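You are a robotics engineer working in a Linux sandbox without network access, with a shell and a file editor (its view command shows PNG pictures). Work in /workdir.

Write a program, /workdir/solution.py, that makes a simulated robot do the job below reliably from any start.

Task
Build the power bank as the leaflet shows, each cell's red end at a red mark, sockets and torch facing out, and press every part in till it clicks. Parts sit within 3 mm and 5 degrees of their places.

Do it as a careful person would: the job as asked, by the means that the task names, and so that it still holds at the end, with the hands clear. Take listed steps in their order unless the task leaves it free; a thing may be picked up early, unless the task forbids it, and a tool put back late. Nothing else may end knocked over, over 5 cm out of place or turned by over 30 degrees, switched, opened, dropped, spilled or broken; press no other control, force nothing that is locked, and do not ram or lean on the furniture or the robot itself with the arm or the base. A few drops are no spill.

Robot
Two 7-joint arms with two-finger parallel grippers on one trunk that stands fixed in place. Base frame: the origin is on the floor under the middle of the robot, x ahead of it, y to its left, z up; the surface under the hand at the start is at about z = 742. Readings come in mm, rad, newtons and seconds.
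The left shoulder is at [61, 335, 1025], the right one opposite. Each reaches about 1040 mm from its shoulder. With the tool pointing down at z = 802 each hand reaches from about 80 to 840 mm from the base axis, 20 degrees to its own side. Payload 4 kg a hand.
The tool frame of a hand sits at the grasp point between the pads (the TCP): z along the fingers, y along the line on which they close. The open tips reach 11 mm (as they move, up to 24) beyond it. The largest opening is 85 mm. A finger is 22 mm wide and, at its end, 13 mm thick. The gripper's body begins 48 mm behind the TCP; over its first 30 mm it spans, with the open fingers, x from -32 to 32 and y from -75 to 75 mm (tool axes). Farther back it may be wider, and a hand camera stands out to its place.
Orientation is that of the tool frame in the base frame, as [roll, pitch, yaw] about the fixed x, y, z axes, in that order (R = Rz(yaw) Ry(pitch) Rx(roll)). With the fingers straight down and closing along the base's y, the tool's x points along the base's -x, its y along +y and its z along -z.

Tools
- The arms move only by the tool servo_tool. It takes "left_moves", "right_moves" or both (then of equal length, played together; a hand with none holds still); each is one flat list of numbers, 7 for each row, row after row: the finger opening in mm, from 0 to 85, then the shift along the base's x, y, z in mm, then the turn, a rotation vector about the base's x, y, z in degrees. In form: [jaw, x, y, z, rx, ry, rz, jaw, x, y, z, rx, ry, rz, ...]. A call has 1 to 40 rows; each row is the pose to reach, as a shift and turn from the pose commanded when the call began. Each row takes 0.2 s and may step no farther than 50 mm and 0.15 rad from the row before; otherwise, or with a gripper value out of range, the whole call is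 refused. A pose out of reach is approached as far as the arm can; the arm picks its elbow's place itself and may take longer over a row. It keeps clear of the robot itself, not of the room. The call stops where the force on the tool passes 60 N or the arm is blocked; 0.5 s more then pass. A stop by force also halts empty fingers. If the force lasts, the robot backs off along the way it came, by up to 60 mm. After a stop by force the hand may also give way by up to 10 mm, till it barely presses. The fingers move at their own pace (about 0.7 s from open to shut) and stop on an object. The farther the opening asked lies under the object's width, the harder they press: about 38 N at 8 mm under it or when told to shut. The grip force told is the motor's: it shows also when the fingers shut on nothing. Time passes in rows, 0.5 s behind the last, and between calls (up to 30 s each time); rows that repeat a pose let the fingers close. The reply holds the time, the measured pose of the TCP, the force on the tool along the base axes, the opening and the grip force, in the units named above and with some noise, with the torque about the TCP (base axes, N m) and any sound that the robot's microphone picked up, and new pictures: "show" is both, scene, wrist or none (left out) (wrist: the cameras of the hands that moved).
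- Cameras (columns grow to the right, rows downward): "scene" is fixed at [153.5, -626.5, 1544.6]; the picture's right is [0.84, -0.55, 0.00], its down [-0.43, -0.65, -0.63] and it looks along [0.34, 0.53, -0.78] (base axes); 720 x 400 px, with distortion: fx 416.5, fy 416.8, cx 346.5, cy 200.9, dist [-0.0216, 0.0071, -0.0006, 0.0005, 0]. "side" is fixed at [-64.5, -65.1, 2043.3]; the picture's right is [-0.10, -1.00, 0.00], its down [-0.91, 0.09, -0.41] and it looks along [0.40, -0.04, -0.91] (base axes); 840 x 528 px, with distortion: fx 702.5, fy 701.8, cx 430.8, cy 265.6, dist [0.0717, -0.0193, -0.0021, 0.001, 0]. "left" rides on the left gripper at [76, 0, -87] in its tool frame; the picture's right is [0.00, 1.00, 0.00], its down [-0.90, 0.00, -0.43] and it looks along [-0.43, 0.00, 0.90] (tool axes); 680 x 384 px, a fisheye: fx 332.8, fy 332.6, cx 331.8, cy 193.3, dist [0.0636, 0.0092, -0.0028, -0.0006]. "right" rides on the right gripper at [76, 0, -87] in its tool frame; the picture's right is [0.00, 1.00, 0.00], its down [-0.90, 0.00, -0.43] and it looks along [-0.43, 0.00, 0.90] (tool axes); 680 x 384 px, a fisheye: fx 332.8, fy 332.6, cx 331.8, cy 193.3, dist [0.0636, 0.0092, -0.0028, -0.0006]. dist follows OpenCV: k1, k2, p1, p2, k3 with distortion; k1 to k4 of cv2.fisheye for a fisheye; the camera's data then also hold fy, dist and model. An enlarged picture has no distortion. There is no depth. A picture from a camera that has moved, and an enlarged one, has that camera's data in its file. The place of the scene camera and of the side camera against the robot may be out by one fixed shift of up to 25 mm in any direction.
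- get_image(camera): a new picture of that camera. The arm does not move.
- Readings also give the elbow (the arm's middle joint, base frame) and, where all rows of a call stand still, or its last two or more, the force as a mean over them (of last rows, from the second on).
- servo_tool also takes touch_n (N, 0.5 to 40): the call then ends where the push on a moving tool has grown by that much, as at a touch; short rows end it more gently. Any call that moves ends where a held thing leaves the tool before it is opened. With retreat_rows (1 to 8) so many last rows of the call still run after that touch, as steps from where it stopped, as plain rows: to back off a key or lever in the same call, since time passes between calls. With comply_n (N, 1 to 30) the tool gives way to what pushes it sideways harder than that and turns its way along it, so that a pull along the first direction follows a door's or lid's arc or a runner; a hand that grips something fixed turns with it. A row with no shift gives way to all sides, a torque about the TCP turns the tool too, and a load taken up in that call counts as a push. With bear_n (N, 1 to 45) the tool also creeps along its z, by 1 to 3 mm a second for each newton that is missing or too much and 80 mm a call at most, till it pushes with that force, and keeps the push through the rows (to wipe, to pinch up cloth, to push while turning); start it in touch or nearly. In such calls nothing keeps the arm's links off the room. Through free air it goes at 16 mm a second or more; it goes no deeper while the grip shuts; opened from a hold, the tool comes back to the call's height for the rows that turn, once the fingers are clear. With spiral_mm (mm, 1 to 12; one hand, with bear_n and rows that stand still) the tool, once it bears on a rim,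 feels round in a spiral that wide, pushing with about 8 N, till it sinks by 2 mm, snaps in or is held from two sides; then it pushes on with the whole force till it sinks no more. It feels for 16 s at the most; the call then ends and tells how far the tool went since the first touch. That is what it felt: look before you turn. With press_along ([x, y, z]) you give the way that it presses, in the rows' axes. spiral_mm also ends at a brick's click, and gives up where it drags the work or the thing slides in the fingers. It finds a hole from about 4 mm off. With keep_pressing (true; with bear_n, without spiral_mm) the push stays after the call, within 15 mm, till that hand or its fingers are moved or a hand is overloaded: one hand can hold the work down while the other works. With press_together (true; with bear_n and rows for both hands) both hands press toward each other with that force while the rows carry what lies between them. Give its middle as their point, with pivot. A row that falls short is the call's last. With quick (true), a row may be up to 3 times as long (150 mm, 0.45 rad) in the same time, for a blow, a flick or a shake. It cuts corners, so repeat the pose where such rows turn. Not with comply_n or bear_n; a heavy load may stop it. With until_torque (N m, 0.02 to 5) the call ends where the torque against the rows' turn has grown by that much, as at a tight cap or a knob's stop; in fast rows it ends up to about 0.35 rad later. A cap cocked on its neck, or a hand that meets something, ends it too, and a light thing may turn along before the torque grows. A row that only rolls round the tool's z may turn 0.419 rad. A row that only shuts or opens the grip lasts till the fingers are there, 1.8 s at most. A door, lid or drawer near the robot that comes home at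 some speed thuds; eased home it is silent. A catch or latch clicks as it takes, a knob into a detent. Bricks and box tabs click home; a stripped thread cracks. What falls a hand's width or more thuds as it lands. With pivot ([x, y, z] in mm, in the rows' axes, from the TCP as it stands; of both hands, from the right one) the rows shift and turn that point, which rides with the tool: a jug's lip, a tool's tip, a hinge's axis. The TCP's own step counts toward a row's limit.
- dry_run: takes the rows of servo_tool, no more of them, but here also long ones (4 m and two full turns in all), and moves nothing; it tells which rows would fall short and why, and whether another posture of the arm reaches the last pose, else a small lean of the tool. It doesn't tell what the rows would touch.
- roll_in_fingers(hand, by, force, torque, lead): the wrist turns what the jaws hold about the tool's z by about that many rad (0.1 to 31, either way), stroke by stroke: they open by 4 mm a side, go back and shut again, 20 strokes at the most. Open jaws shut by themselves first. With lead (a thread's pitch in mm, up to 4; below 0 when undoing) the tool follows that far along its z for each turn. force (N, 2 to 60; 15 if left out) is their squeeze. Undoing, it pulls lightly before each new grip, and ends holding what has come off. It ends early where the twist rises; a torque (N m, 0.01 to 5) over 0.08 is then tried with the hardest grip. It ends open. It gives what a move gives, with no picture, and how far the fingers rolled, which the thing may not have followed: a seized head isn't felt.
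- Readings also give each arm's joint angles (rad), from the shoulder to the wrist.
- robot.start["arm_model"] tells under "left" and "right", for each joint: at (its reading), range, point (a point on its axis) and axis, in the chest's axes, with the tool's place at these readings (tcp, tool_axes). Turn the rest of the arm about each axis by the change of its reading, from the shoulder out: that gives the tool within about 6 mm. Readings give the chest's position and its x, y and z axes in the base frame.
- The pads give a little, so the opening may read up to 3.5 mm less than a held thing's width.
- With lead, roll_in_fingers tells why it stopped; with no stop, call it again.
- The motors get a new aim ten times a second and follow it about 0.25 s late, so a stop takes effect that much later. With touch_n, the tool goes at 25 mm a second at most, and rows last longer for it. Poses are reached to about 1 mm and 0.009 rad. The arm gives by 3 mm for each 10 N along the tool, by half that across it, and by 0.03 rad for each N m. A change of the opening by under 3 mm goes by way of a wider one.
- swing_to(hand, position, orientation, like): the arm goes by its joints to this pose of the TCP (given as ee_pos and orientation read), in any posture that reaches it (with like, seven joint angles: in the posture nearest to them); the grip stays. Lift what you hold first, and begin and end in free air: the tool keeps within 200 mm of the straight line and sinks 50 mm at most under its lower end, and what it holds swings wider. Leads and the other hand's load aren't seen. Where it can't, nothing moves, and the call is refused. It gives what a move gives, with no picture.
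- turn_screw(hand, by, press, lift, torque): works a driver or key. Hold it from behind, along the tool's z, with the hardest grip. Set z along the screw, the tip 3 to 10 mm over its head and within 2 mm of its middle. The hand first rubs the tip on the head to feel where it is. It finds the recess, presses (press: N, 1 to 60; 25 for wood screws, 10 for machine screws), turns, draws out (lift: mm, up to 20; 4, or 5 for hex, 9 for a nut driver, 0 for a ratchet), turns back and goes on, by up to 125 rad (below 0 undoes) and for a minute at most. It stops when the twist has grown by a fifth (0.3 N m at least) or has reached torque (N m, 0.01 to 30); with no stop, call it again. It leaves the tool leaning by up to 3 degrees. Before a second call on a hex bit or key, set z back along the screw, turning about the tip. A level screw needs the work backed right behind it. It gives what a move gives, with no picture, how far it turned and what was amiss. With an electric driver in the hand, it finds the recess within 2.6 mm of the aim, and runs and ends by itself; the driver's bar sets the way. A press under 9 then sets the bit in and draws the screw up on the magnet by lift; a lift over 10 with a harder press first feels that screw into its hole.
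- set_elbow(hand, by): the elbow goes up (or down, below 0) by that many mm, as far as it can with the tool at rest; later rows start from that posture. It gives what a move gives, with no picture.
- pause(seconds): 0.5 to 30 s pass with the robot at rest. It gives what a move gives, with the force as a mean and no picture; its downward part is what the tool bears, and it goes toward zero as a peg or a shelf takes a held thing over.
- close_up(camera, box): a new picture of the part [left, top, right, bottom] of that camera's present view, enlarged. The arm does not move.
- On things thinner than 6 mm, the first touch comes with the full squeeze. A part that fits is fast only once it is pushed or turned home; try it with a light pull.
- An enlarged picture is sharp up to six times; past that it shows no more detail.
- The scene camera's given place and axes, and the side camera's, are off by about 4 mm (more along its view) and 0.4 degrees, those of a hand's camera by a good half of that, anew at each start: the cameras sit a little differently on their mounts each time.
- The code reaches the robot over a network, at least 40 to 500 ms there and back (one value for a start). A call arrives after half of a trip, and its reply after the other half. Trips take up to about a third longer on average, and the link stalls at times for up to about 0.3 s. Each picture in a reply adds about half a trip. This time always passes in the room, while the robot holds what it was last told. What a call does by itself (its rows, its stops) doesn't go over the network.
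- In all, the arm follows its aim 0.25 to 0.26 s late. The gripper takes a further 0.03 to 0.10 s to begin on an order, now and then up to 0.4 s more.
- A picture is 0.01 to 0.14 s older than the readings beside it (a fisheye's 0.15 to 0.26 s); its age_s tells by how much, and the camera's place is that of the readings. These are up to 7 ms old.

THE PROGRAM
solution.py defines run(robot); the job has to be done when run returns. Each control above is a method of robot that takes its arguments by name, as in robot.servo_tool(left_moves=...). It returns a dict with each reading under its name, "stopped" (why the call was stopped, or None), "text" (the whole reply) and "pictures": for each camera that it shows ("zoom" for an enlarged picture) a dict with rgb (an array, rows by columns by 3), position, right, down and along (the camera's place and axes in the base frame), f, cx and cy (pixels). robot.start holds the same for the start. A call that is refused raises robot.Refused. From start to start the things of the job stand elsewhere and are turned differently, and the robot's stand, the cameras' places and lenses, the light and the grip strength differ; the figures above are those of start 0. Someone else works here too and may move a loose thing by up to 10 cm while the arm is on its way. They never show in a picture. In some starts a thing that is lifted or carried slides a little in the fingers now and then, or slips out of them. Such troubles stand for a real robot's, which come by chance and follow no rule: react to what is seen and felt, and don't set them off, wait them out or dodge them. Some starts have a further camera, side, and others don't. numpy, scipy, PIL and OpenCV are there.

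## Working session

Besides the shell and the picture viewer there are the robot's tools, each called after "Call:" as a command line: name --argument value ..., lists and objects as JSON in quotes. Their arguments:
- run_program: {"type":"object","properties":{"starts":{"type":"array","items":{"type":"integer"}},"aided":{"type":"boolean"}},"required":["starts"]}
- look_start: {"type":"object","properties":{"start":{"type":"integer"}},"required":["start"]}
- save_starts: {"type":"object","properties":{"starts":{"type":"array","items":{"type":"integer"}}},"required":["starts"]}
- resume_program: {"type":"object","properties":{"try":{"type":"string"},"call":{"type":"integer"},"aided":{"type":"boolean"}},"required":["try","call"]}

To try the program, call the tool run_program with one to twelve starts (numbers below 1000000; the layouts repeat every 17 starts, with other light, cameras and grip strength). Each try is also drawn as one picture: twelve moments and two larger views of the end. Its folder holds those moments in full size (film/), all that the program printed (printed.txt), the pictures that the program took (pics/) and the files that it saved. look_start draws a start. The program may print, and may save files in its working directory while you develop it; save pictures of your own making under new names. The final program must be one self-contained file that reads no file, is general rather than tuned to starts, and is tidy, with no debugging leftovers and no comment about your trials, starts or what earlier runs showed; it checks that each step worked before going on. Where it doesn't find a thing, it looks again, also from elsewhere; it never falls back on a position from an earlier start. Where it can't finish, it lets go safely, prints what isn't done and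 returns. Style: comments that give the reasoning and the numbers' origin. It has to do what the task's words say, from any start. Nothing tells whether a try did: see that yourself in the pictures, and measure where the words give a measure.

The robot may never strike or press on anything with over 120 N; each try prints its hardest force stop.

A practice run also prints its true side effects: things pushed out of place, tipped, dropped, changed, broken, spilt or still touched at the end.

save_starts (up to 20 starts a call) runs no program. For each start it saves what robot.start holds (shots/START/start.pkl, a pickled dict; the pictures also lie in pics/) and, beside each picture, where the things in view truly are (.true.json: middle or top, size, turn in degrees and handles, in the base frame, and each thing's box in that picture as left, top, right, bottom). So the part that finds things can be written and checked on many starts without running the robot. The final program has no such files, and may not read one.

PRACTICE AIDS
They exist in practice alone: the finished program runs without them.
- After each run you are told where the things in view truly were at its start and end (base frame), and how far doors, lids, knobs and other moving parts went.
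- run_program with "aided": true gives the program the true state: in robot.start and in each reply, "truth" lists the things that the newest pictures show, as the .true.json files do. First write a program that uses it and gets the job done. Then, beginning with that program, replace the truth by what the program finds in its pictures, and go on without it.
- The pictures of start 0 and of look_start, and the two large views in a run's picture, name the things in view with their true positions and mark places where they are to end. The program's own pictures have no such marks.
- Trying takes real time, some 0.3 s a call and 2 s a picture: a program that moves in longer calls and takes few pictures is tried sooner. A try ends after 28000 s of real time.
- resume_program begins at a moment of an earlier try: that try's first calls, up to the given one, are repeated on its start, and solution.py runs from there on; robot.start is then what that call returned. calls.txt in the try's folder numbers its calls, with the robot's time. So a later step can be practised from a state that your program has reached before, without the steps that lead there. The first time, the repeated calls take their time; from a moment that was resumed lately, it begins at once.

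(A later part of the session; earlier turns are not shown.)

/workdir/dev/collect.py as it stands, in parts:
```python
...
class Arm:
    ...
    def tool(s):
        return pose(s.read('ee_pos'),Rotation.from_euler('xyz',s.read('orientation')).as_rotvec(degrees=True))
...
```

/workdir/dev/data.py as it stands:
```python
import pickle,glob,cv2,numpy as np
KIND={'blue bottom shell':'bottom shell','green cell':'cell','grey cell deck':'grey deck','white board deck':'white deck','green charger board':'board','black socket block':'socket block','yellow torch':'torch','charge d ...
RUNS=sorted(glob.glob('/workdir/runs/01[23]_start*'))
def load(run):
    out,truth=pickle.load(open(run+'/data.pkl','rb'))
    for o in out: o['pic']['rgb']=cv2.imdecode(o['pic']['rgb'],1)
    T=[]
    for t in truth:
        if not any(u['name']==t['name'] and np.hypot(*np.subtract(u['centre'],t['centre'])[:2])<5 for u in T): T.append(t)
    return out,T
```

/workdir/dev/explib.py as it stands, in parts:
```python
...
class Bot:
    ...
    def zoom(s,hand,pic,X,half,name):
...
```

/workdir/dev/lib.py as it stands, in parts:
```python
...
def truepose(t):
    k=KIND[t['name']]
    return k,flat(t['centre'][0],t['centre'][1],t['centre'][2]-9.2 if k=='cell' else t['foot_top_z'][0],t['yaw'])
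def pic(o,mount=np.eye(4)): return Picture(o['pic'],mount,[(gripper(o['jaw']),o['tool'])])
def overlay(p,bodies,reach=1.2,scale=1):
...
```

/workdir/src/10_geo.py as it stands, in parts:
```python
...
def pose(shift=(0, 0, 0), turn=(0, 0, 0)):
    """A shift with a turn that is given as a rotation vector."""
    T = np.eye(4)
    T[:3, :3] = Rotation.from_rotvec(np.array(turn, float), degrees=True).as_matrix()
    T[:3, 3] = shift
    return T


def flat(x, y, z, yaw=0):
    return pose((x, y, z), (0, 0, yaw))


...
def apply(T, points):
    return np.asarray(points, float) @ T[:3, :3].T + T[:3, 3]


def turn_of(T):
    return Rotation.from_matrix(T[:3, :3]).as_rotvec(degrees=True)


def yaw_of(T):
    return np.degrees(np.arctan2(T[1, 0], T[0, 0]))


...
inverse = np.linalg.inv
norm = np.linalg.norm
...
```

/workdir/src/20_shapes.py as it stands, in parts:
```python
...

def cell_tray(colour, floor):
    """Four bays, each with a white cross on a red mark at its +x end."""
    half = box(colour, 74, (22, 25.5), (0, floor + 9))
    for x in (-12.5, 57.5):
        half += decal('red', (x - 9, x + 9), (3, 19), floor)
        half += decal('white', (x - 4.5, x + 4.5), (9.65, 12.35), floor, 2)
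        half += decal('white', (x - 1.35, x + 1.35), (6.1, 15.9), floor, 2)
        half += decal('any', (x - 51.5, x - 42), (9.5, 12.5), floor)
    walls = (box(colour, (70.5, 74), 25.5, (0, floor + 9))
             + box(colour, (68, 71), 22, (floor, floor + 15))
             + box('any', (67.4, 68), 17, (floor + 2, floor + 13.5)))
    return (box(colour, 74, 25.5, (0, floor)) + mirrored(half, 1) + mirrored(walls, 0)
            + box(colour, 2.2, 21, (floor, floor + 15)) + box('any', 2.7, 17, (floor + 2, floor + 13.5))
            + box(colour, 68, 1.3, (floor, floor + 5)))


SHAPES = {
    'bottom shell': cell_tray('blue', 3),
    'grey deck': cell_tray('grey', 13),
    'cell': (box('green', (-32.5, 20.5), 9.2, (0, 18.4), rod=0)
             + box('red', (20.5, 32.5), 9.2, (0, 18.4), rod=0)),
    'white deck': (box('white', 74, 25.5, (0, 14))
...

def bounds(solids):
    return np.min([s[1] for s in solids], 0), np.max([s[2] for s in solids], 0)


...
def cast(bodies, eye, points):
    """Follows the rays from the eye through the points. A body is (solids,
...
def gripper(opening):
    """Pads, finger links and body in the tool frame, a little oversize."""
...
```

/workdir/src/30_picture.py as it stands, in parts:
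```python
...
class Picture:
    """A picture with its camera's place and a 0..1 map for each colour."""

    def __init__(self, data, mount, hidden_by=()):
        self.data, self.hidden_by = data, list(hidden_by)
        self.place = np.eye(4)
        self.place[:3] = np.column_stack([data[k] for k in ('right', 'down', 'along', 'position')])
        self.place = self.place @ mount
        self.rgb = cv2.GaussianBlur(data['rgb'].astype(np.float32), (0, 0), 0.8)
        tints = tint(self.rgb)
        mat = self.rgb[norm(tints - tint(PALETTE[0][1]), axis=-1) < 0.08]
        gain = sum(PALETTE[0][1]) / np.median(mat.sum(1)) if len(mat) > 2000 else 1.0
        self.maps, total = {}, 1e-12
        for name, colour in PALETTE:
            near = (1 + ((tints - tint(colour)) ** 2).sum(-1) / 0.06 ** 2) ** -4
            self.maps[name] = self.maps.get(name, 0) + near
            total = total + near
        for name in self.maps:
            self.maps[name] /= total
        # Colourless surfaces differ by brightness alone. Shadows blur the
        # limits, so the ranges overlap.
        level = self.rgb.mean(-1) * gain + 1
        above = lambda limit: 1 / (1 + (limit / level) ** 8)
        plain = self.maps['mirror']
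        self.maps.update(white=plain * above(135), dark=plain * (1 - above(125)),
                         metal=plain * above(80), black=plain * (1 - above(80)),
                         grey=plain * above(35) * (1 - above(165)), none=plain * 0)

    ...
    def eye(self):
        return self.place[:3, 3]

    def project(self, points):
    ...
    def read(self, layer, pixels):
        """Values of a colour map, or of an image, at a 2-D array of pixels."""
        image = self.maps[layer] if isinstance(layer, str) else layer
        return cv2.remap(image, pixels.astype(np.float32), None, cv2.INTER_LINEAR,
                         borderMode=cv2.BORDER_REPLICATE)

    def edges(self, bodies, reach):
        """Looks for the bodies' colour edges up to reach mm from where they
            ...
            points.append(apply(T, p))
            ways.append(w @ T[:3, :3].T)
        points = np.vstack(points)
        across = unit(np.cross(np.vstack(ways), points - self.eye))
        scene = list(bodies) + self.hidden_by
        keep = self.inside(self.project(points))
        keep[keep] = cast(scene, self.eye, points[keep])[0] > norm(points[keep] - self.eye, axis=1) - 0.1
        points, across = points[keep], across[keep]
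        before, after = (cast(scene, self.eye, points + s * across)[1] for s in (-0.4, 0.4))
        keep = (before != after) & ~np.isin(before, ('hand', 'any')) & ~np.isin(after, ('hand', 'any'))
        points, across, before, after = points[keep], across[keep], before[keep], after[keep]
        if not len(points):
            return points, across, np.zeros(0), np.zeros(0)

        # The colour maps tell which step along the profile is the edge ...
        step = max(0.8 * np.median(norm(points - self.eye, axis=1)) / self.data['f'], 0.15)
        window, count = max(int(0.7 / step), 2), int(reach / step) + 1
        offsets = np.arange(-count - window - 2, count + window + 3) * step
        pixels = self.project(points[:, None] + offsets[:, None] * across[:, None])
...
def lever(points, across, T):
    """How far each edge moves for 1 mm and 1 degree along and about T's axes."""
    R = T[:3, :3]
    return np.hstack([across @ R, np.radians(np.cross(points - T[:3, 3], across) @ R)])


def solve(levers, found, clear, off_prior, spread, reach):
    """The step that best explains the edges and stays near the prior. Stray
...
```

View /workdir/tmp/a.png

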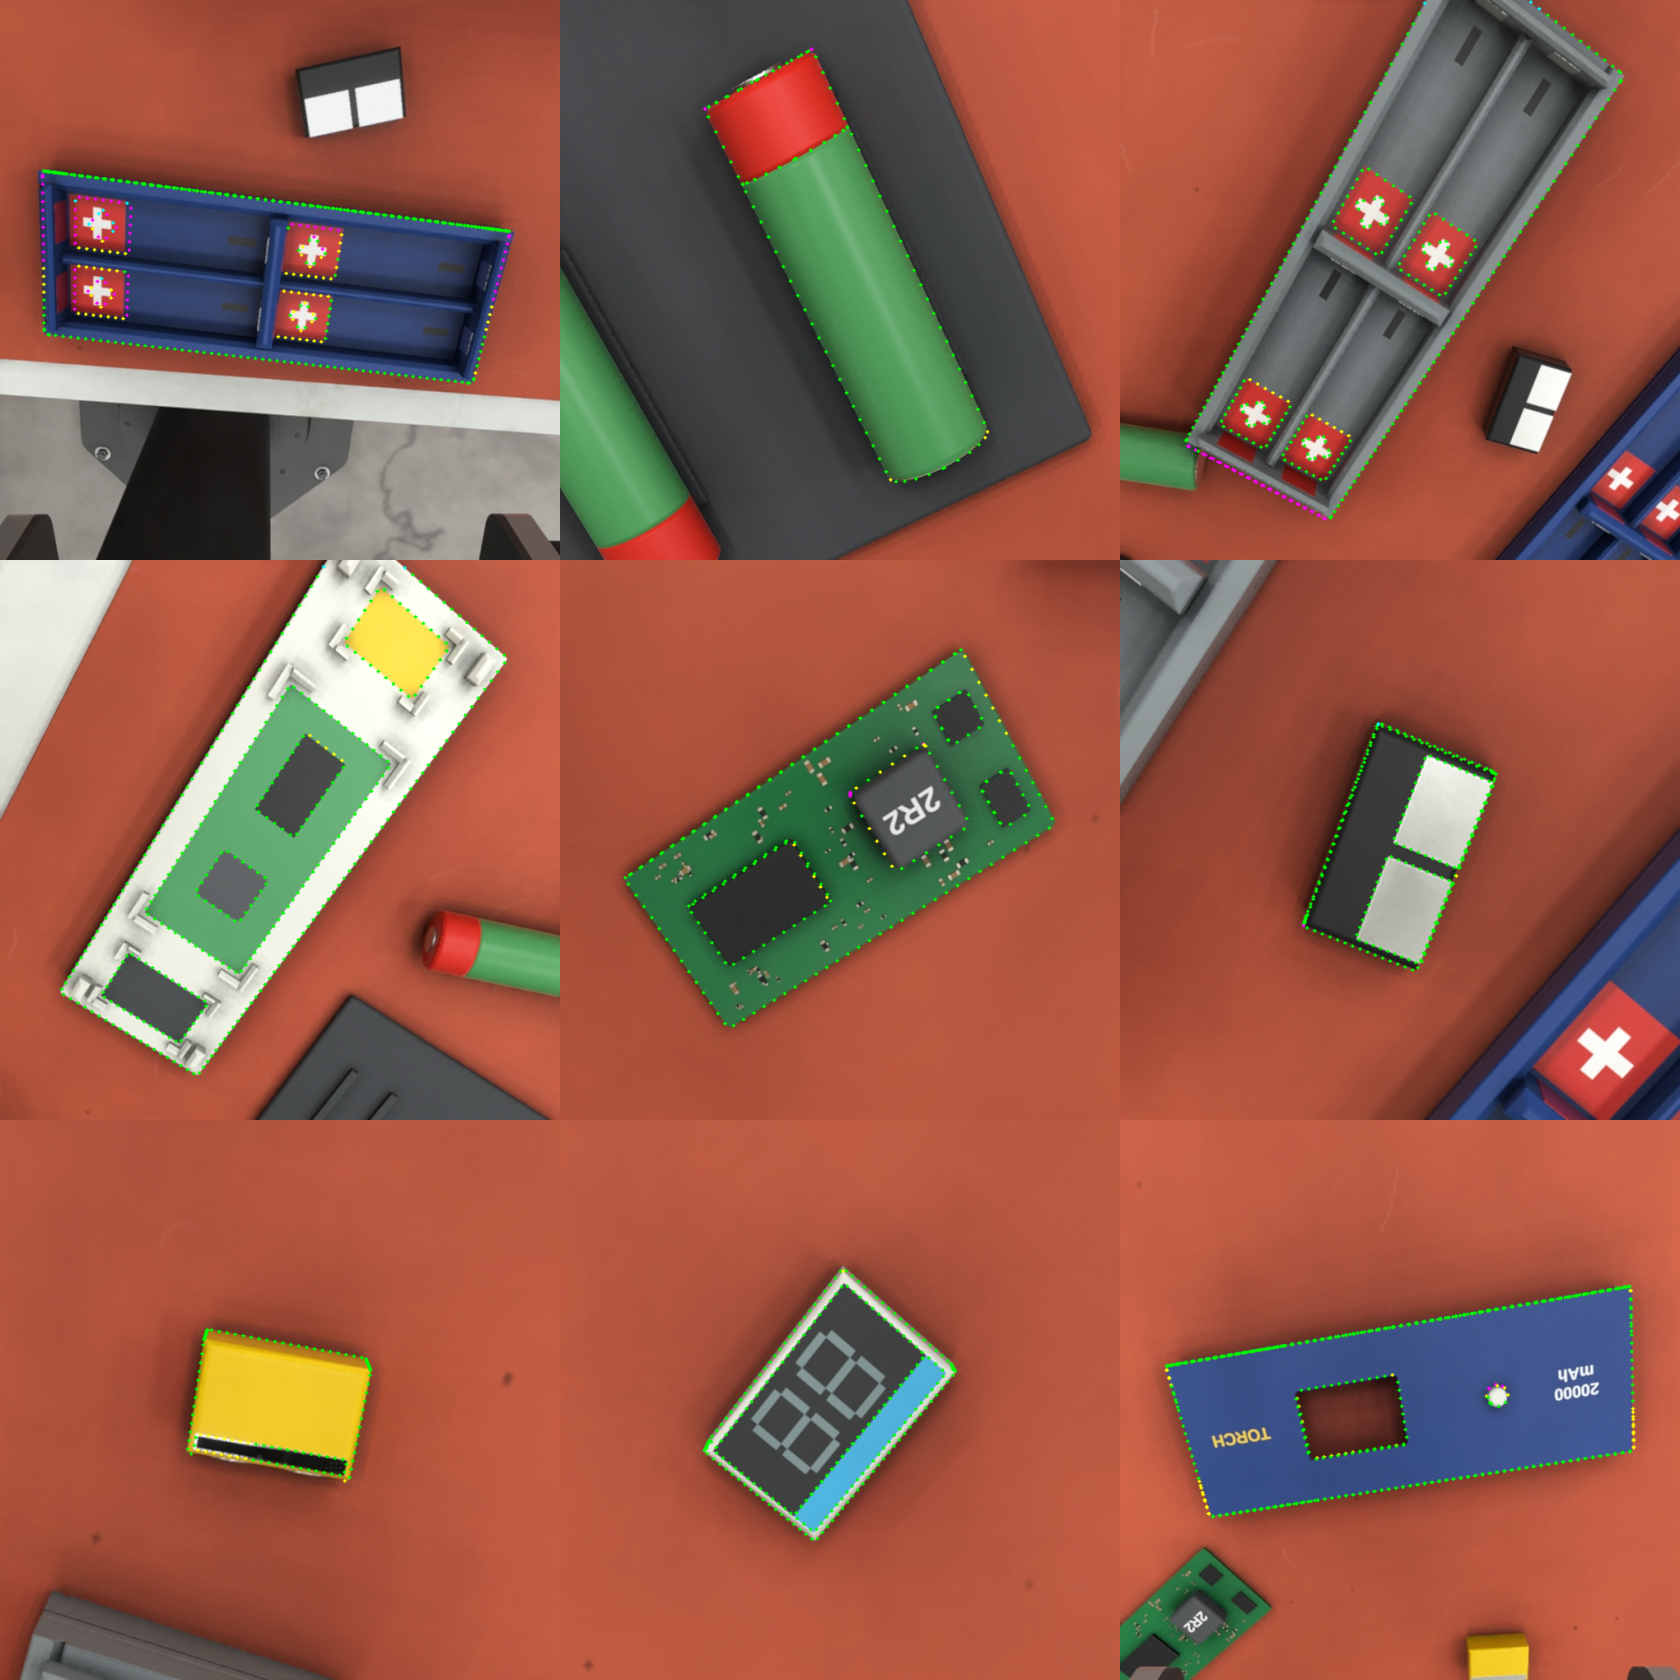

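```bash
cd /workdir && python3 - <<'E'
s=open('src/30_picture.py').read()
old=s[s.index("        before, after = (cast(scene"):s.index("        points, across, before, after = points[keep]")]
new='''        before, left, right, after = (cast(scene, self.eye, points + s * across)[1]
                                      for s in (-0.4, -0.03, 0.03, 0.4))
        keep = (before != after) & (before == left) & (after == right)
        keep &= ~np.isin(before, ('hand', 'any')) & ~np.isin(after, ('hand', 'any'))
'''
open('src/30_picture.py','w').write(s.replace(old,new))
E
cat > dev/ba.py <<'E'
import sys,time;sys.path[:0]=['dev']
from lib import *
from multiprocessing import Pool
cv2.setNumThreads(1)
def camplace(d): return np.vstack([np.column_stack([d[k] for k in ('right','down','along','position')]),[0,0,0,1]])
def mkpic(out,i):
    # the mount error sits in the frame of the hand camera, not in that of the enlarged picture
    o=out[i];p=pic(o);p.cam=camplace(out[i-1]['pic']) if o['tag'].endswith('_z') else p.place.copy()
    p.zoom=np.eye(4);p.zoom[:3,:3]=p.cam[:3,:3].T@p.place[:3,:3];p.cam[:3,3]=p.place[:3,3];p.tool=o['tool'];p.side=o['side'];return p
def owner(solids,L):
    idx=np.full(len(L),-1);F=np.zeros((len(L),3))
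    for j,(c,lo,hi,rod) in reversed(list(enumerate(solids))):
        f=(L-lo)/(hi-lo);ins=((f>-1e-4)&(f<1+1e-4)).all(1)
        if rod is None: on=ins&((np.minimum(abs(L-lo),abs(L-hi))<1e-4).sum(1)>=2)
        else: on=ins&(abs(norm(np.delete(2*f-1,rod,1),axis=1)-1)<1e-4)
        idx[on]=j;F[on]=f[on]
    return idx,F
def one(job):
    run,side,src=job
    out,T=load(run);sh=[t for t in T if 'bottom' in t['name']][0];S=truepose(sh)[1]
    P=[mkpic(out,i) for i,o in enumerate(out) if o['tag']=='cal_z' and o['side']==side and o['tool'][2,2]<-.999]
    if len(P)<5: return
    if src=='tool':
        X=inverse(P[0].tool)@P[0].cam
        for p in P: p.cam=p.tool@X
    M=np.eye(4);n=len(P);D=np.zeros((n,3));fs=0
    for reach in (7,4,2,1.2,1.2):
        J=[];R=[];C=[]
        for i,p in enumerate(P):
            p.place=pose(D[i])@p.cam@M@p.zoom
            pts,ac,f,c=p.edges([(SHAPES['bottom shell'],S)],reach)
            j=np.zeros((len(f),12+3*n));j[:,:6]=lever(pts,ac,S);j[:,6:12]=-lever(pts,ac,p.cam@M);j[:,12+3*i:15+3*i]=-ac
            J.append(j);R.append(f);C.append(c)
        J,R,C=map(np.concatenate,(J,R,C))
        spread=np.r_[20,20,.02,.1,.1,10,10,10,10,1,1,1,[.3]*(3*n)]
        off=np.r_[0,0,S[2,3]-742,turn_of(inverse(flat(0,0,0,yaw_of(S)))@S)[:2],0,M[:3,3],turn_of(M),D.ravel()]
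        st=solve(J,R,C,off,spread,reach)
        S=S@pose(st[:3],st[3:6]);M=M@pose(st[6:9],st[9:12]);D+=st[12:].reshape(n,3)
    r=R-J@st
    return f"{run[-8:]} {side:5} {src} S {S[:3,3]-truepose(sh)[1][:3,3]} M {M[:3,3]} {turn_of(M)} Drms {np.sqrt((D**2).mean(0))} dz {D[:,2]} med|r| {np.median(abs(r)):.2f}",S
if __name__=='__main__':
    with Pool(2) as p:
        res=p.map(one,[(r,s,src) for r in RUNS[:5]+RUNS[8:10] for src in('cam','tool') for s in('right','left')])
    for r in res:
        if r: print(r[0])
E
time python3 dev/ba.py
```

```text
2_start1 right cam S [-0.    0.09 -0.  ] M [ 0.89  2.84 -6.21] [ 0.19  0.19 -0.24] Drms [0.2  0.26 0.22] dz [ 0.2  -0.32  0.03 -0.26  0.29  0.07] med|r| 0.07
2_start1 left  cam S [-0.13 -0.66 -0.  ] M [ 0.14  2.54 -2.38] [0.4  0.36 0.05] Drms [0.21 0.25 0.22] dz [ 0.16 -0.01 -0.34  0.17 -0.23  0.25] med|r| 0.12
2_start1 right tool S [ 0.04  0.29 -0.  ] M [ 1.72  2.79 -6.23] [ 0.16 -0.05 -0.16] Drms [0.26 0.26 0.18] dz [ 0.15 -0.26  0.11 -0.21  0.21  0.  ] med|r| 0.08
2_start1 left  tool S [ 0.11  0.44 -0.  ] M [ 1.01  2.91 -2.05] [ 0.31  0.37 -0.12] Drms [0.22 0.27 0.17] dz [ 0.18  0.07 -0.23  0.11 -0.24  0.11] med|r| 0.13
2_start2 right cam S [ 0.43 -0.04 -0.  ] M [ 0.58  3.14 -1.81] [0.28 0.03 0.  ] Drms [0.2  0.24 0.24] dz [ 0.22 -0.36  0.15 -0.29  0.23  0.06] med|r| 0.07
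2_start2 left  cam S [ 0.52 -1.11 -0.  ] M [-1.77  2.56  0.95] [0.2  0.   0.18] Drms [0.18 0.29 0.25] dz [ 0.2   0.28 -0.27 -0.01 -0.39  0.18] med|r| 0.08
2_start2 right tool S [ 0.35  0.14 -0.  ] M [ 0.87  3.34 -1.92] [ 0.28 -0.1   0.08] Drms [0.2  0.36 0.19] dz [ 0.09 -0.32  0.11 -0.17  0.24  0.04] med|r| 0.08
2_start2 left  tool S [ 0.4   0.13 -0.  ] M [-0.41  2.34  1.08] [ 0.03 -0.11  0.46] Drms [0.25 0.22 0.23] dz [ 0.24  0.27 -0.29 -0.02 -0.31  0.11] med|r| 0.08
2_start3 right cam S [-0.37  0.66 -0.  ] M [ 0.3   3.9  -2.36] [ 0.37 -0.16 -0.34] Drms [0.24 0.12 0.22] dz [ 0.17 -0.25  0.12 -0.37  0.15  0.18] med|r| 0.13
2_start3 left  cam S [0.05 1.22 0.  ] M [-0.88  1.92  1.1 ] [-0.   -0.1   0.18] Drms [0.2  0.24 0.23] dz [-0.05  0.43 -0.32  0.07 -0.15  0.02] med|r| 0.07
2_start3 right tool S [-0.41  0.56 -0.  ] M [ 0.54  3.91 -2.07] [ 0.38 -0.15 -0.36] Drms [0.23 0.1  0.22] dz [ 0.24 -0.2   0.04 -0.37  0.12  0.18] med|r| 0.14
2_start3 left  tool S [-0.36  0.38  0.  ] M [-1.01  2.36  1.04] [ 0.23 -0.17  0.27] Drms [0.18 0.26 0.26] dz [-0.09  0.53 -0.29  0.04 -0.19 -0.01] med|r| 0.08
2_start4 right cam S [0.55 0.23 0.  ] M [ 0.2  -2.1  -0.29] [-0.11 -0.16 -0.04] Drms [0.2  0.29 0.15] dz [-0.01 -0.17  0.07 -0.17  0.29 -0.02] med|r| 0.07
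2_start4 left  cam S [ 1.03 -0.31  0.  ] M [-0.12  3.09  4.01] [ 0.09 -0.19 -0.02] Drms [0.14 0.24 0.16] dz [ 0.09 -0.13 -0.24  0.11 -0.07  0.25] med|r| 0.09
2_start4 right tool S [-0.   -0.07  0.  ] M [ 1.61 -0.87 -0.15] [ 0.06 -0.31  0.1 ] Drms [0.22 0.24 0.21] dz [-0.11 -0.15  0.18 -0.21  0.39 -0.1 ] med|r| 0.08
2_start4 left  tool S [-0.04 -0.17  0.  ] M [0.36 2.65 3.67] [ 0.25 -0.22 -0.07] Drms [0.2  0.23 0.19] dz [ 0.16  0.16 -0.39 -0.03 -0.04  0.14] med|r| 0.09
start105 right cam S [-0.37  0.69  0.  ] M [0.14 1.   1.59] [ 0.28 -0.33 -0.25] Drms [0.24 0.31 0.28] dz [ 0.22 -0.43  0.25 -0.29 -0.04  0.29] med|r| 0.14
start105 left  cam S [-0.78  0.49 -0.  ] M [-0.8  -0.81  1.06] [-0.07  0.21 -0.69] Drms [0.09 0.23 0.27] dz [-0.13  0.14 -0.32 -0.3   0.25  0.37] med|r| 0.08
start105 right tool S [-0.41  0.48  0.  ] M [0.33 1.05 1.68] [ 0.31 -0.33 -0.16] Drms [0.29 0.31 0.23] dz [ 0.21 -0.38  0.23 -0.24  0.    0.17] med|r| 0.14
start105 left  tool S [-0.13  0.   -0.  ] M [-2.74 -1.03  1.12] [-0.15  0.54 -0.86] Drms [0.07 0.28 0.28] dz [-0.11  0.15 -0.35 -0.33  0.3   0.35] med|r| 0.06
start109 right cam S [ 0.31 -0.17  0.  ] M [-0.38  0.38 -2.26] [ 0.13  0.06 -0.39] Drms [0.22 0.26 0.26] dz [ 0.3  -0.33  0.14 -0.4   0.14  0.14] med|r| 0.11
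start109 left  cam S [-0.62 -0.62  0.  ] M [1.07 2.71 3.56] [ 0.09  0.33 -0.06] Drms [0.23 0.29 0.19] dz [-0.23  0.02 -0.17  0.14 -0.09  0.34] med|r| 0.09
start109 right tool S [-0.3 -0.1  0. ] M [ 0.27  0.99 -1.94] [ 0.09  0.03 -0.44] Drms [0.27 0.3  0.26] dz [ 0.27 -0.36  0.07 -0.34  0.08  0.28] med|r| 0.11
start109 left  tool S [-0.42 -0.08  0.  ] M [1.35 3.88 4.39] [0.32 0.24 0.27] Drms [0.2  0.25 0.22] dz [ 0.02  0.18 -0.33  0.08 -0.22  0.28] med|r| 0.09
start110 right cam S [ 0.75  0.08 -0.  ] M [ 2.55 -0.8  -1.88] [ 0.23  0.1  -0.14] Drms [0.17 0.13 0.18] dz [ 0.23 -0.15  0.15 -0.29  0.01  0.04] med|r| 0.16
start110 left  cam S [ 0.28 -0.6   0.  ] M [-1.6   1.06  3.97] [-0.21 -0.01  0.14] Drms [0.25 0.26 0.2 ] dz [ 0.04  0.31 -0.21  0.04 -0.28  0.1 ] med|r| 0.07
start110 right tool S [ 0.38  0.45 -0.  ] M [ 2.55 -0.71 -1.88] [ 0.11 -0.01 -0.  ] Drms [0.15 0.12 0.17] dz [ 0.18 -0.13  0.12 -0.3   0.02  0.11] med|r| 0.18
start110 left  tool S [0.4  0.25 0.  ] M [-0.46  1.57  4.06] [-0.2  -0.12  0.22] Drms [0.28 0.22 0.19] dz [-0.    0.31 -0.26  0.16 -0.18 -0.02] med|r| 0.07
real	1m24.128s
user	2m24.162s
sys	0m2.447s
```

```bash
cd /workdir && cat > tmp/a.py <<'E'
import sys,time;sys.path[:0]=['dev']
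from lib import *
from ba import camplace
np.set_printoptions(precision=3)
for run in RUNS[:3]+RUNS[8:10]:
    out,T=load(run);log=pickle.load(open(run+'/log.pkl','rb'));boxes=[k['box'] for n,k,r in log if n=='close_up']
    for side in('right','left'):
        X=[inverse(o['tool'])@camplace(o['pic']) for o in out if o['side']==side and not o['tag'].endswith('_z')]
        d=np.array([np.r_[x[:3,3],turn_of(x@inverse(X[0]))] for x in X]);print(run[-8:],side,d.mean(0)[:3],d.std(0),turn_of(pose(turn=(0,0,0))@X[0]))
    zs=[i for i,o in enumerate(out) if o['tag'].endswith('_z')]
    print(' creep',np.array([norm(out[i]['pic']['position']-out[i-1]['pic']['position']) for i in zs]).round(1))
for i,b in list(zip(zs,boxes))[4:12]:
    f=out[i-1]['pic'];Z=camplace(f)[:3,:3].T@camplace(out[i]['pic'])[:3,:3];p=Picture.__new__(Picture);p.data=f;p.place=np.eye(4)
    z=out[i]['pic']
    print(b,'centre',((b[0]+b[2])/2,(b[1]+b[3])/2),p.project(Z[:,2]),'right',Z[:,0],'down',Z[:,1],z['f'],z['cx'],z['cy'],z['rgb'].shape)
print(X[0]);print(out[i]['pic']['right'],out[i]['pic']['position'])
E
python3 tmp/a.py
```

```text
2_start1 right [ 75.774  -0.062 -85.991] [0.217 0.2   0.195 0.044 0.051 0.04 ] [-19.96  -19.995  88.399]
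2_start1 left [ 75.738  -0.124 -87.141] [0.674 0.522 0.167 0.042 0.044 0.043] [-19.963 -20.046  88.531]
 creep [0.  0.1 0.1 0.1 0.  0.1 0.2 0.1 0.1 0.1 0.1 0.1 0.  0.1 0.1 0.1 0.1 0.1 0.  0.1 0.  0.1 0.1]
2_start2 right [ 75.733  -0.031 -85.66 ] [0.161 0.207 0.177 0.046 0.046 0.034] [-19.955 -19.965  88.326]
2_start2 left [ 75.558  -0.018 -87.135] [0.744 0.671 0.088 0.041 0.056 0.041] [-19.996 -20.052  88.31 ]
 creep [0.1 0.  0.  0.  0.1 0.1 0.1 0.1 0.1 0.1 1.1 0.  0.8 0.1 0.  0.  0.1 0.  0.1 0.1 0.1 0.2 0.2]
2_start3 right [ 75.709   0.072 -85.992] [0.168 0.142 0.141 0.056 0.039 0.04 ] [-19.98  -20.043  88.293]
2_start3 left [ 75.646   0.106 -87.174] [0.671 0.338 0.131 0.045 0.043 0.043] [-19.976 -19.955  88.478]
 creep [0.1 0.2 0.  0.1 0.  0.2 0.1 0.1 0.1 0.1 0.1 0.2 0.1 0.1 0.1 0.1 0.  0.1 0.1 0.1 0.  0.1]
start109 right [ 75.762  -0.094 -85.692] [0.187 0.146 0.195 0.084 0.074 0.043] [-19.938 -20.092  88.346]
start109 left [ 75.723  -0.111 -87.238] [0.672 0.59  0.199 0.101 0.08  0.031] [-20.108 -19.956  88.395]
 creep [0.  0.1 0.  0.  0.1 0.  0.  0.1 0.  0.1 0.1 0.1 0.1 0.1 0.1 0.1 0.  0.  0.2 0.1 0.1 0.  0.1]
start110 right [ 75.788  -0.035 -86.066] [0.157 0.157 0.172 0.059 0.086 0.027] [-19.898 -19.951  88.33 ]
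start110 left [ 75.714   0.046 -87.097] [0.478 0.433 0.163 0.094 0.102 0.034] [-20.084 -19.983  88.404]
 creep [0.1 0.  0.1 0.  0.  0.1 0.  0.1 0.  0.2 0.1 0.1 0.  0.  0.1 0.  0.1 0.1 0.1 0.2 0.1 0.2]
[186, 36, 482, 201] centre (334.0, 118.5) [331.811 193.356] right [1. 0. 0.] down [-0.  1. -0.] 677.4 334.3 512.7 (680, 680, 3)
[218, 33, 447, 176] centre (332.5, 104.5) [331.793 193.259] right [ 1. -0.  0.] down [0. 1. 0.] 894.8 337.7 601.3 (680, 680, 3)
[200, 0, 466, 211] centre (333.0, 105.5) [331.833 193.289] right [ 1. -0. -0.] down [ 0.  1. -0.] 736.3 336.4 566.7 (680, 680, 3)
[257, 26, 405, 177] centre (331.0, 101.5) [331.851 193.297] right [ 1. -0. -0.] down [0. 1. 0.] 1363.8 343.5 746.9 (680, 680, 3)
[268, 41, 388, 161] centre (328.0, 101.0) [331.831 193.268] right [ 1. -0. -0.] down [0. 1. 0.] 1729.6 361.5 848.3 (680, 680, 3)
[271, 47, 391, 167] centre (331.0, 107.0) [331.683 193.303] right [1. 0. 0.] down [ 0.  1. -0.] 1745.5 344.5 817.9 (680, 680, 3)
[271, 46, 391, 166] centre (331.0, 106.0) [331.8   193.306] right [ 1.  0. -0.] down [-0.  1.  0.] 1743.4 344.5 823.1 (680, 680, 3)
[243, 0, 436, 230] centre (339.5, 115.0) [331.786 193.301] right [ 1. -0.  0.] down [0. 1. 0.] 880.3 315.7 579.6 (680, 680, 3)
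[[ -0.     -0.902  -0.431  75.226]
 [  1.     -0.001   0.001  -0.546]
 [ -0.001  -0.431   0.902 -87.352]
 [  0.      0.      0.      1.   ]]
[-0.919 -0.393  0.003] [ 524.  -181.5  966.8]
```

```bash
cd /workdir && python3 - <<'E'
s=open('src/30_picture.py').read()
old=s[s.index("    def __init__(self, data, mount"):s.index("        self.rgb = cv2.Gauss")]
new='''    def __init__(self, data, place, hidden_by=()):
        self.data, self.place, self.hidden_by = data, place, list(hidden_by)
'''
open('src/30_picture.py','w').write(s.replace(old,new))
s=open('dev/lib.py').read()
s=s.replace("def pic(o,mount=np.eye(4)): return Picture(o['pic'],mount,[(gripper(o['jaw']),o['tool'])])",
"""X0=np.array([[0,-.902,-.431,75.75],[1,0,0,0],[0,-.431,.902,-87.1],[0,0,0,1]]);X0[:3,:3]=Rotation.from_matrix(X0[:3,:3]).as_matrix()
def pic(o,mount=X0):
    p=Picture(o['pic'],o['tool']@mount,[(gripper(o['jaw']),o['tool'])]);p.tool=o['tool'];return p""")
open('dev/lib.py','w').write(s)
E
cat > dev/dims.py <<'E'
"""joint fit: numeric literals of the shape source are the parameters"""
import sys,time,re;sys.path[:0]=['dev']
from lib import *
import lib
from ba import owner
from multiprocessing import Pool
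cv2.setNumThreads(1)
SRC=open('src/20_shapes.py').read()
a=SRC.index('def cell_tray');b=SRC.index('def bounds');TXT=SRC[a:b]
TOK=[m for m in re.finditer(r'(?<![\w.=])\d+\.?\d*',TXT)]
def build(vals):
    t=TXT
    for m,v in reversed(list(zip(TOK,vals))):
        if v!=float(m.group()): t=t[:m.start()]+repr(float(v))+t[m.end():]
    g=dict(vars(lib));exec(t,g);return g['SHAPES']
V0=np.array([float(m.group()) for m in TOK])
def arr(s): return np.array([np.r_[x[1],x[2]] for x in s])
DER={k:np.zeros((len(v),6,len(V0))) for k,v in SHAPES.items()}
for i in range(len(V0)):
    if V0[i]==0: continue
    v=V0.copy();v[i]+=.01
    try: S=build(v)
    except Exception: continue
    for k in SHAPES:
        d=(arr(S[k])-arr(SHAPES[k]))/.01
        if abs(d).max()<1.5 and (abs(d).max()>.5): DER[k][:,:,i]=d
def dimlever(k,sol,T,pts,ac):
    idx,F=owner(sol,apply(inverse(T),pts));a=ac@T[:3,:3]
    return np.einsum('nk,nkp->np',np.c_[a*(1-F),a*F],DER[k][idx])*(idx>=0)[:,None]
def one(job):
    run,side,V,kinds=job;SH=build(V)
    out,T=load(run);objs=[];views=[]
    for o in out:
        if o['side']!=side or not o['tag'].endswith('_z') or o['tool'][2,2]>-.999: continue
        p=Picture.__new__(Picture);p.data=o['pic'];p.place=o['tool']@X0
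        t=min(T,key=lambda t:norm(p.project(np.array(t['centre']))-340)) if o['tag']=='look_z' else [t for t in T if 'bottom' in t['name']][0]
        k,G=truepose(t)
        if k not in kinds or t['tilt']>0 and k!='cell' or (k=='cell' and (G[2,3]>742.5 or t['tilt']>10 and 0)): continue
        if k=='cell' and G[2,3]<741.5: continue
        if t not in objs: objs.append(t)
        views.append((pic(o),objs.index(t)))
    if sum(objs[j]['name']=='blue bottom shell' for p,j in views)<5: return
    K=[truepose(t)[0] for t in objs];G=[truepose(t)[1] for t in objs]
    for g,k in zip(G,K):
        if k=='cell': g[2,3]=742
    S=[g.copy() for g in G];M=np.eye(4);n=len(views);m=len(objs);D=np.zeros((n,3))
    for reach in (7,3,1.5,1.2):
        J=[];R=[];C=[];Q=[]
        for i,(p,j) in enumerate(views):
            cam=p.tool@X0@M;p.place=pose(D[i])@cam
            pts,ac,f,c=p.edges([(SH[K[j]],S[j])],reach)
            x=np.zeros((len(f),6+6*m+3*n));x[:,:6]=-lever(pts,ac,cam);x[:,6+6*j:12+6*j]=lever(pts,ac,S[j]);x[:,6+6*m+3*i:][:,:3]=-ac
            J.append(x);R.append(f);C.append(c);Q.append(dimlever(K[j],SH[K[j]],S[j],pts,ac))
        J,R,C,Q=map(np.concatenate,(J,R,C,Q))
        spread=np.r_[10,10,10,1,1,1,[20,20,.02,.05,.05,10]*m,[.15]*(3*n)]
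        off=np.r_[M[:3,3],turn_of(M),*[np.r_[(inverse(g)@s)[:3,3],turn_of(inverse(g)@s)] for g,s in zip(G,S)],D.ravel()]
        st=solve(J,R,C,off,spread,reach)
        M=M@pose(st[:3],st[3:6]);D+=st[6+6*m:].reshape(n,3)
        S=[s@pose(st[6+6*j:9+6*j],st[9+6*j:12+6*j]) for j,s in enumerate(S)]
    r=R-J@st;w=C/(1+(r/.5)**2)**2/.25
    A=J.T@(J*w[:,None])+np.diag(1/spread**2);B=J.T@(Q*w[:,None]);X=np.linalg.solve(A,B)
    g=J.T@(w*r)-(off+st)/spread**2
    txt=f"{run[-8:]} {side:5} S {S[K.index('bottom shell')][:2,3]} M {M[:3,3]} {turn_of(M)} Drms {np.sqrt((D**2).mean(0))} dz {D[:6,2]} r {np.median(abs(r)):.2f}"
    return Q.T@(Q*w[:,None])-B.T@X,Q.T@(w*r)-X.T@g,txt,M,[(k,(inverse(g)@s)[:2,3]) for k,g,s in zip(K,G,S)]
if __name__=='__main__':
    kinds=sys.argv[1].split(',') if sys.argv[1]!='all' else list(SHAPES);V=V0.copy();runs=RUNS[:int(sys.argv[2])]
    for it in range(int(sys.argv[3])):
        jobs=[(r,s,V,kinds) for r in runs for s in('right','left')]
        with Pool(2) as p: res=p.map(one,jobs)
        pickle.dump({(j[0],j[1]):X0@r[3] for j,r in zip(jobs,res) if r},open('tmp/mounts.pkl','wb'));res=[r for r in res if r]
        H=sum(r[0] for r in res)/10;g=sum(r[1] for r in res)/10;pr=np.eye(len(V))/.5**2
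        V=V+np.linalg.solve(H+pr,g-pr@(V-V0));sd=np.sqrt(np.diag(np.linalg.inv(H+pr)))
    for r in res[:10]: print(r[2])
    for k in kinds:
        d=[x[1] for r in res for x in r[4] if x[0]==k]
        if d: print(k,len(d),'mean off truth',np.mean(d,0),np.std(d,0))
    t=TXT
    for m,v,s,v0 in reversed(list(zip(TOK,V,sd,V0))):
        if abs(v-v0)>.045: t=t[:m.start()]+f'{m.group()}>{v:.2f}'+('?' if s>.15 else '')+t[m.end():]
    print('\n'.join(l for l in t.split('\n') if '>' in l))
E
time python3 dev/dims.py "bottom shell" 6 2
```

```text
2_start1 right S [339.02 -65.62] M [ 1.39  1.33 -4.7 ] [ 0.06 -0.02  0.14] Drms [0.12 0.07 0.03] dz [ 0.04 -0.01  0.01  0.01 -0.05 -0.01] r 0.06
2_start1 left  S [339.13 -65.53] M [ 0.42  0.99 -1.87] [ 0.14  0.32 -0.22] Drms [0.06 0.09 0.02] dz [ 0.03  0.02 -0.03  0.    0.01 -0.02] r 0.05
2_start2 right S [347.35 -55.92] M [0.1  1.87 0.18] [0.29 0.07 0.31] Drms [0.07 0.13 0.02] dz [ 0.   -0.04 -0.02  0.02  0.01  0.02] r 0.05
2_start2 left  S [347.41 -55.95] M [-0.55  0.78  1.31] [-0.15 -0.43  0.63] Drms [0.08 0.04 0.05] dz [ 0.08  0.03 -0.05 -0.05 -0.01 -0.  ] r 0.06
2_start3 right S [349.62  22.48] M [-0.39  1.92 -0.6 ] [ 0.11 -0.04 -0.12] Drms [0.05 0.07 0.03] dz [ 0.03  0.   -0.02 -0.05  0.01  0.04] r 0.06
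2_start3 left  S [349.62  22.46] M [-0.5   2.65  1.87] [ 0.3  -0.21  0.27] Drms [0.1  0.05 0.05] dz [ 0.02  0.09 -0.04 -0.05 -0.03  0.01] r 0.05
2_start4 right S [ 250.95 -149.99] M [ 0.9  -2.27  1.42] [ 0.11 -0.47  0.55] Drms [0.12 0.05 0.05] dz [-0.08 -0.01  0.05  0.05  0.02 -0.03] r 0.04
2_start4 left  S [ 250.95 -150.11] M [-0.14  1.83  4.6 ] [-0.13 -0.15 -0.18] Drms [0.07 0.08 0.03] dz [ 0.01  0.04 -0.03 -0.04  0.02 -0.01] r 0.05
start105 right S [349.69  22.53] M [ 0.55 -1.27  3.09] [-0.04 -0.55  0.19] Drms [0.07 0.05 0.03] dz [-0.   -0.03  0.03  0.02 -0.05  0.02] r 0.07
start105 left  S [349.75  22.32] M [-1.71 -1.3   1.58] [-0.1   0.41 -0.28] Drms [0.1  0.05 0.04] dz [-0.05  0.05 -0.06 -0.01  0.05  0.02] r 0.05
bottom shell 12 mean off truth [-0.18 -0.17] [0.23 0.23]
    half = box(colour, 74>73.83?, (22, 25.5>25.45), (0, floor + 9>9.48?))
    for x in (-12.5>12.63?, 57.5>58.33?):
        half += decal('red', (x - 9, x + 9>9.10?), (3, 19>19.21), floor)
        half += decal('white', (x - 4.5>4.39?, x + 4.5>4.71?), (9.65>9.70, 12.35>12.49), floor, 2)
        half += decal('white', (x - 1.35>1.26?, x + 1.35>1.50?), (6.1>6.15, 15.9>16.04), floor, 2)
             + box(colour, (68, 71>70.61?), 22, (floor, floor + 15>14.76?))
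            + box(colour, 2.2>2.11?, 21, (floor, floor + 15)) + box('any', 2.7, 17, (floor + 2, floor + 13.5))
    'bottom shell': cell_tray('blue', 3>2.06?),
real	1m5.341s
user	2m1.868s
sys	0m3.870s
```

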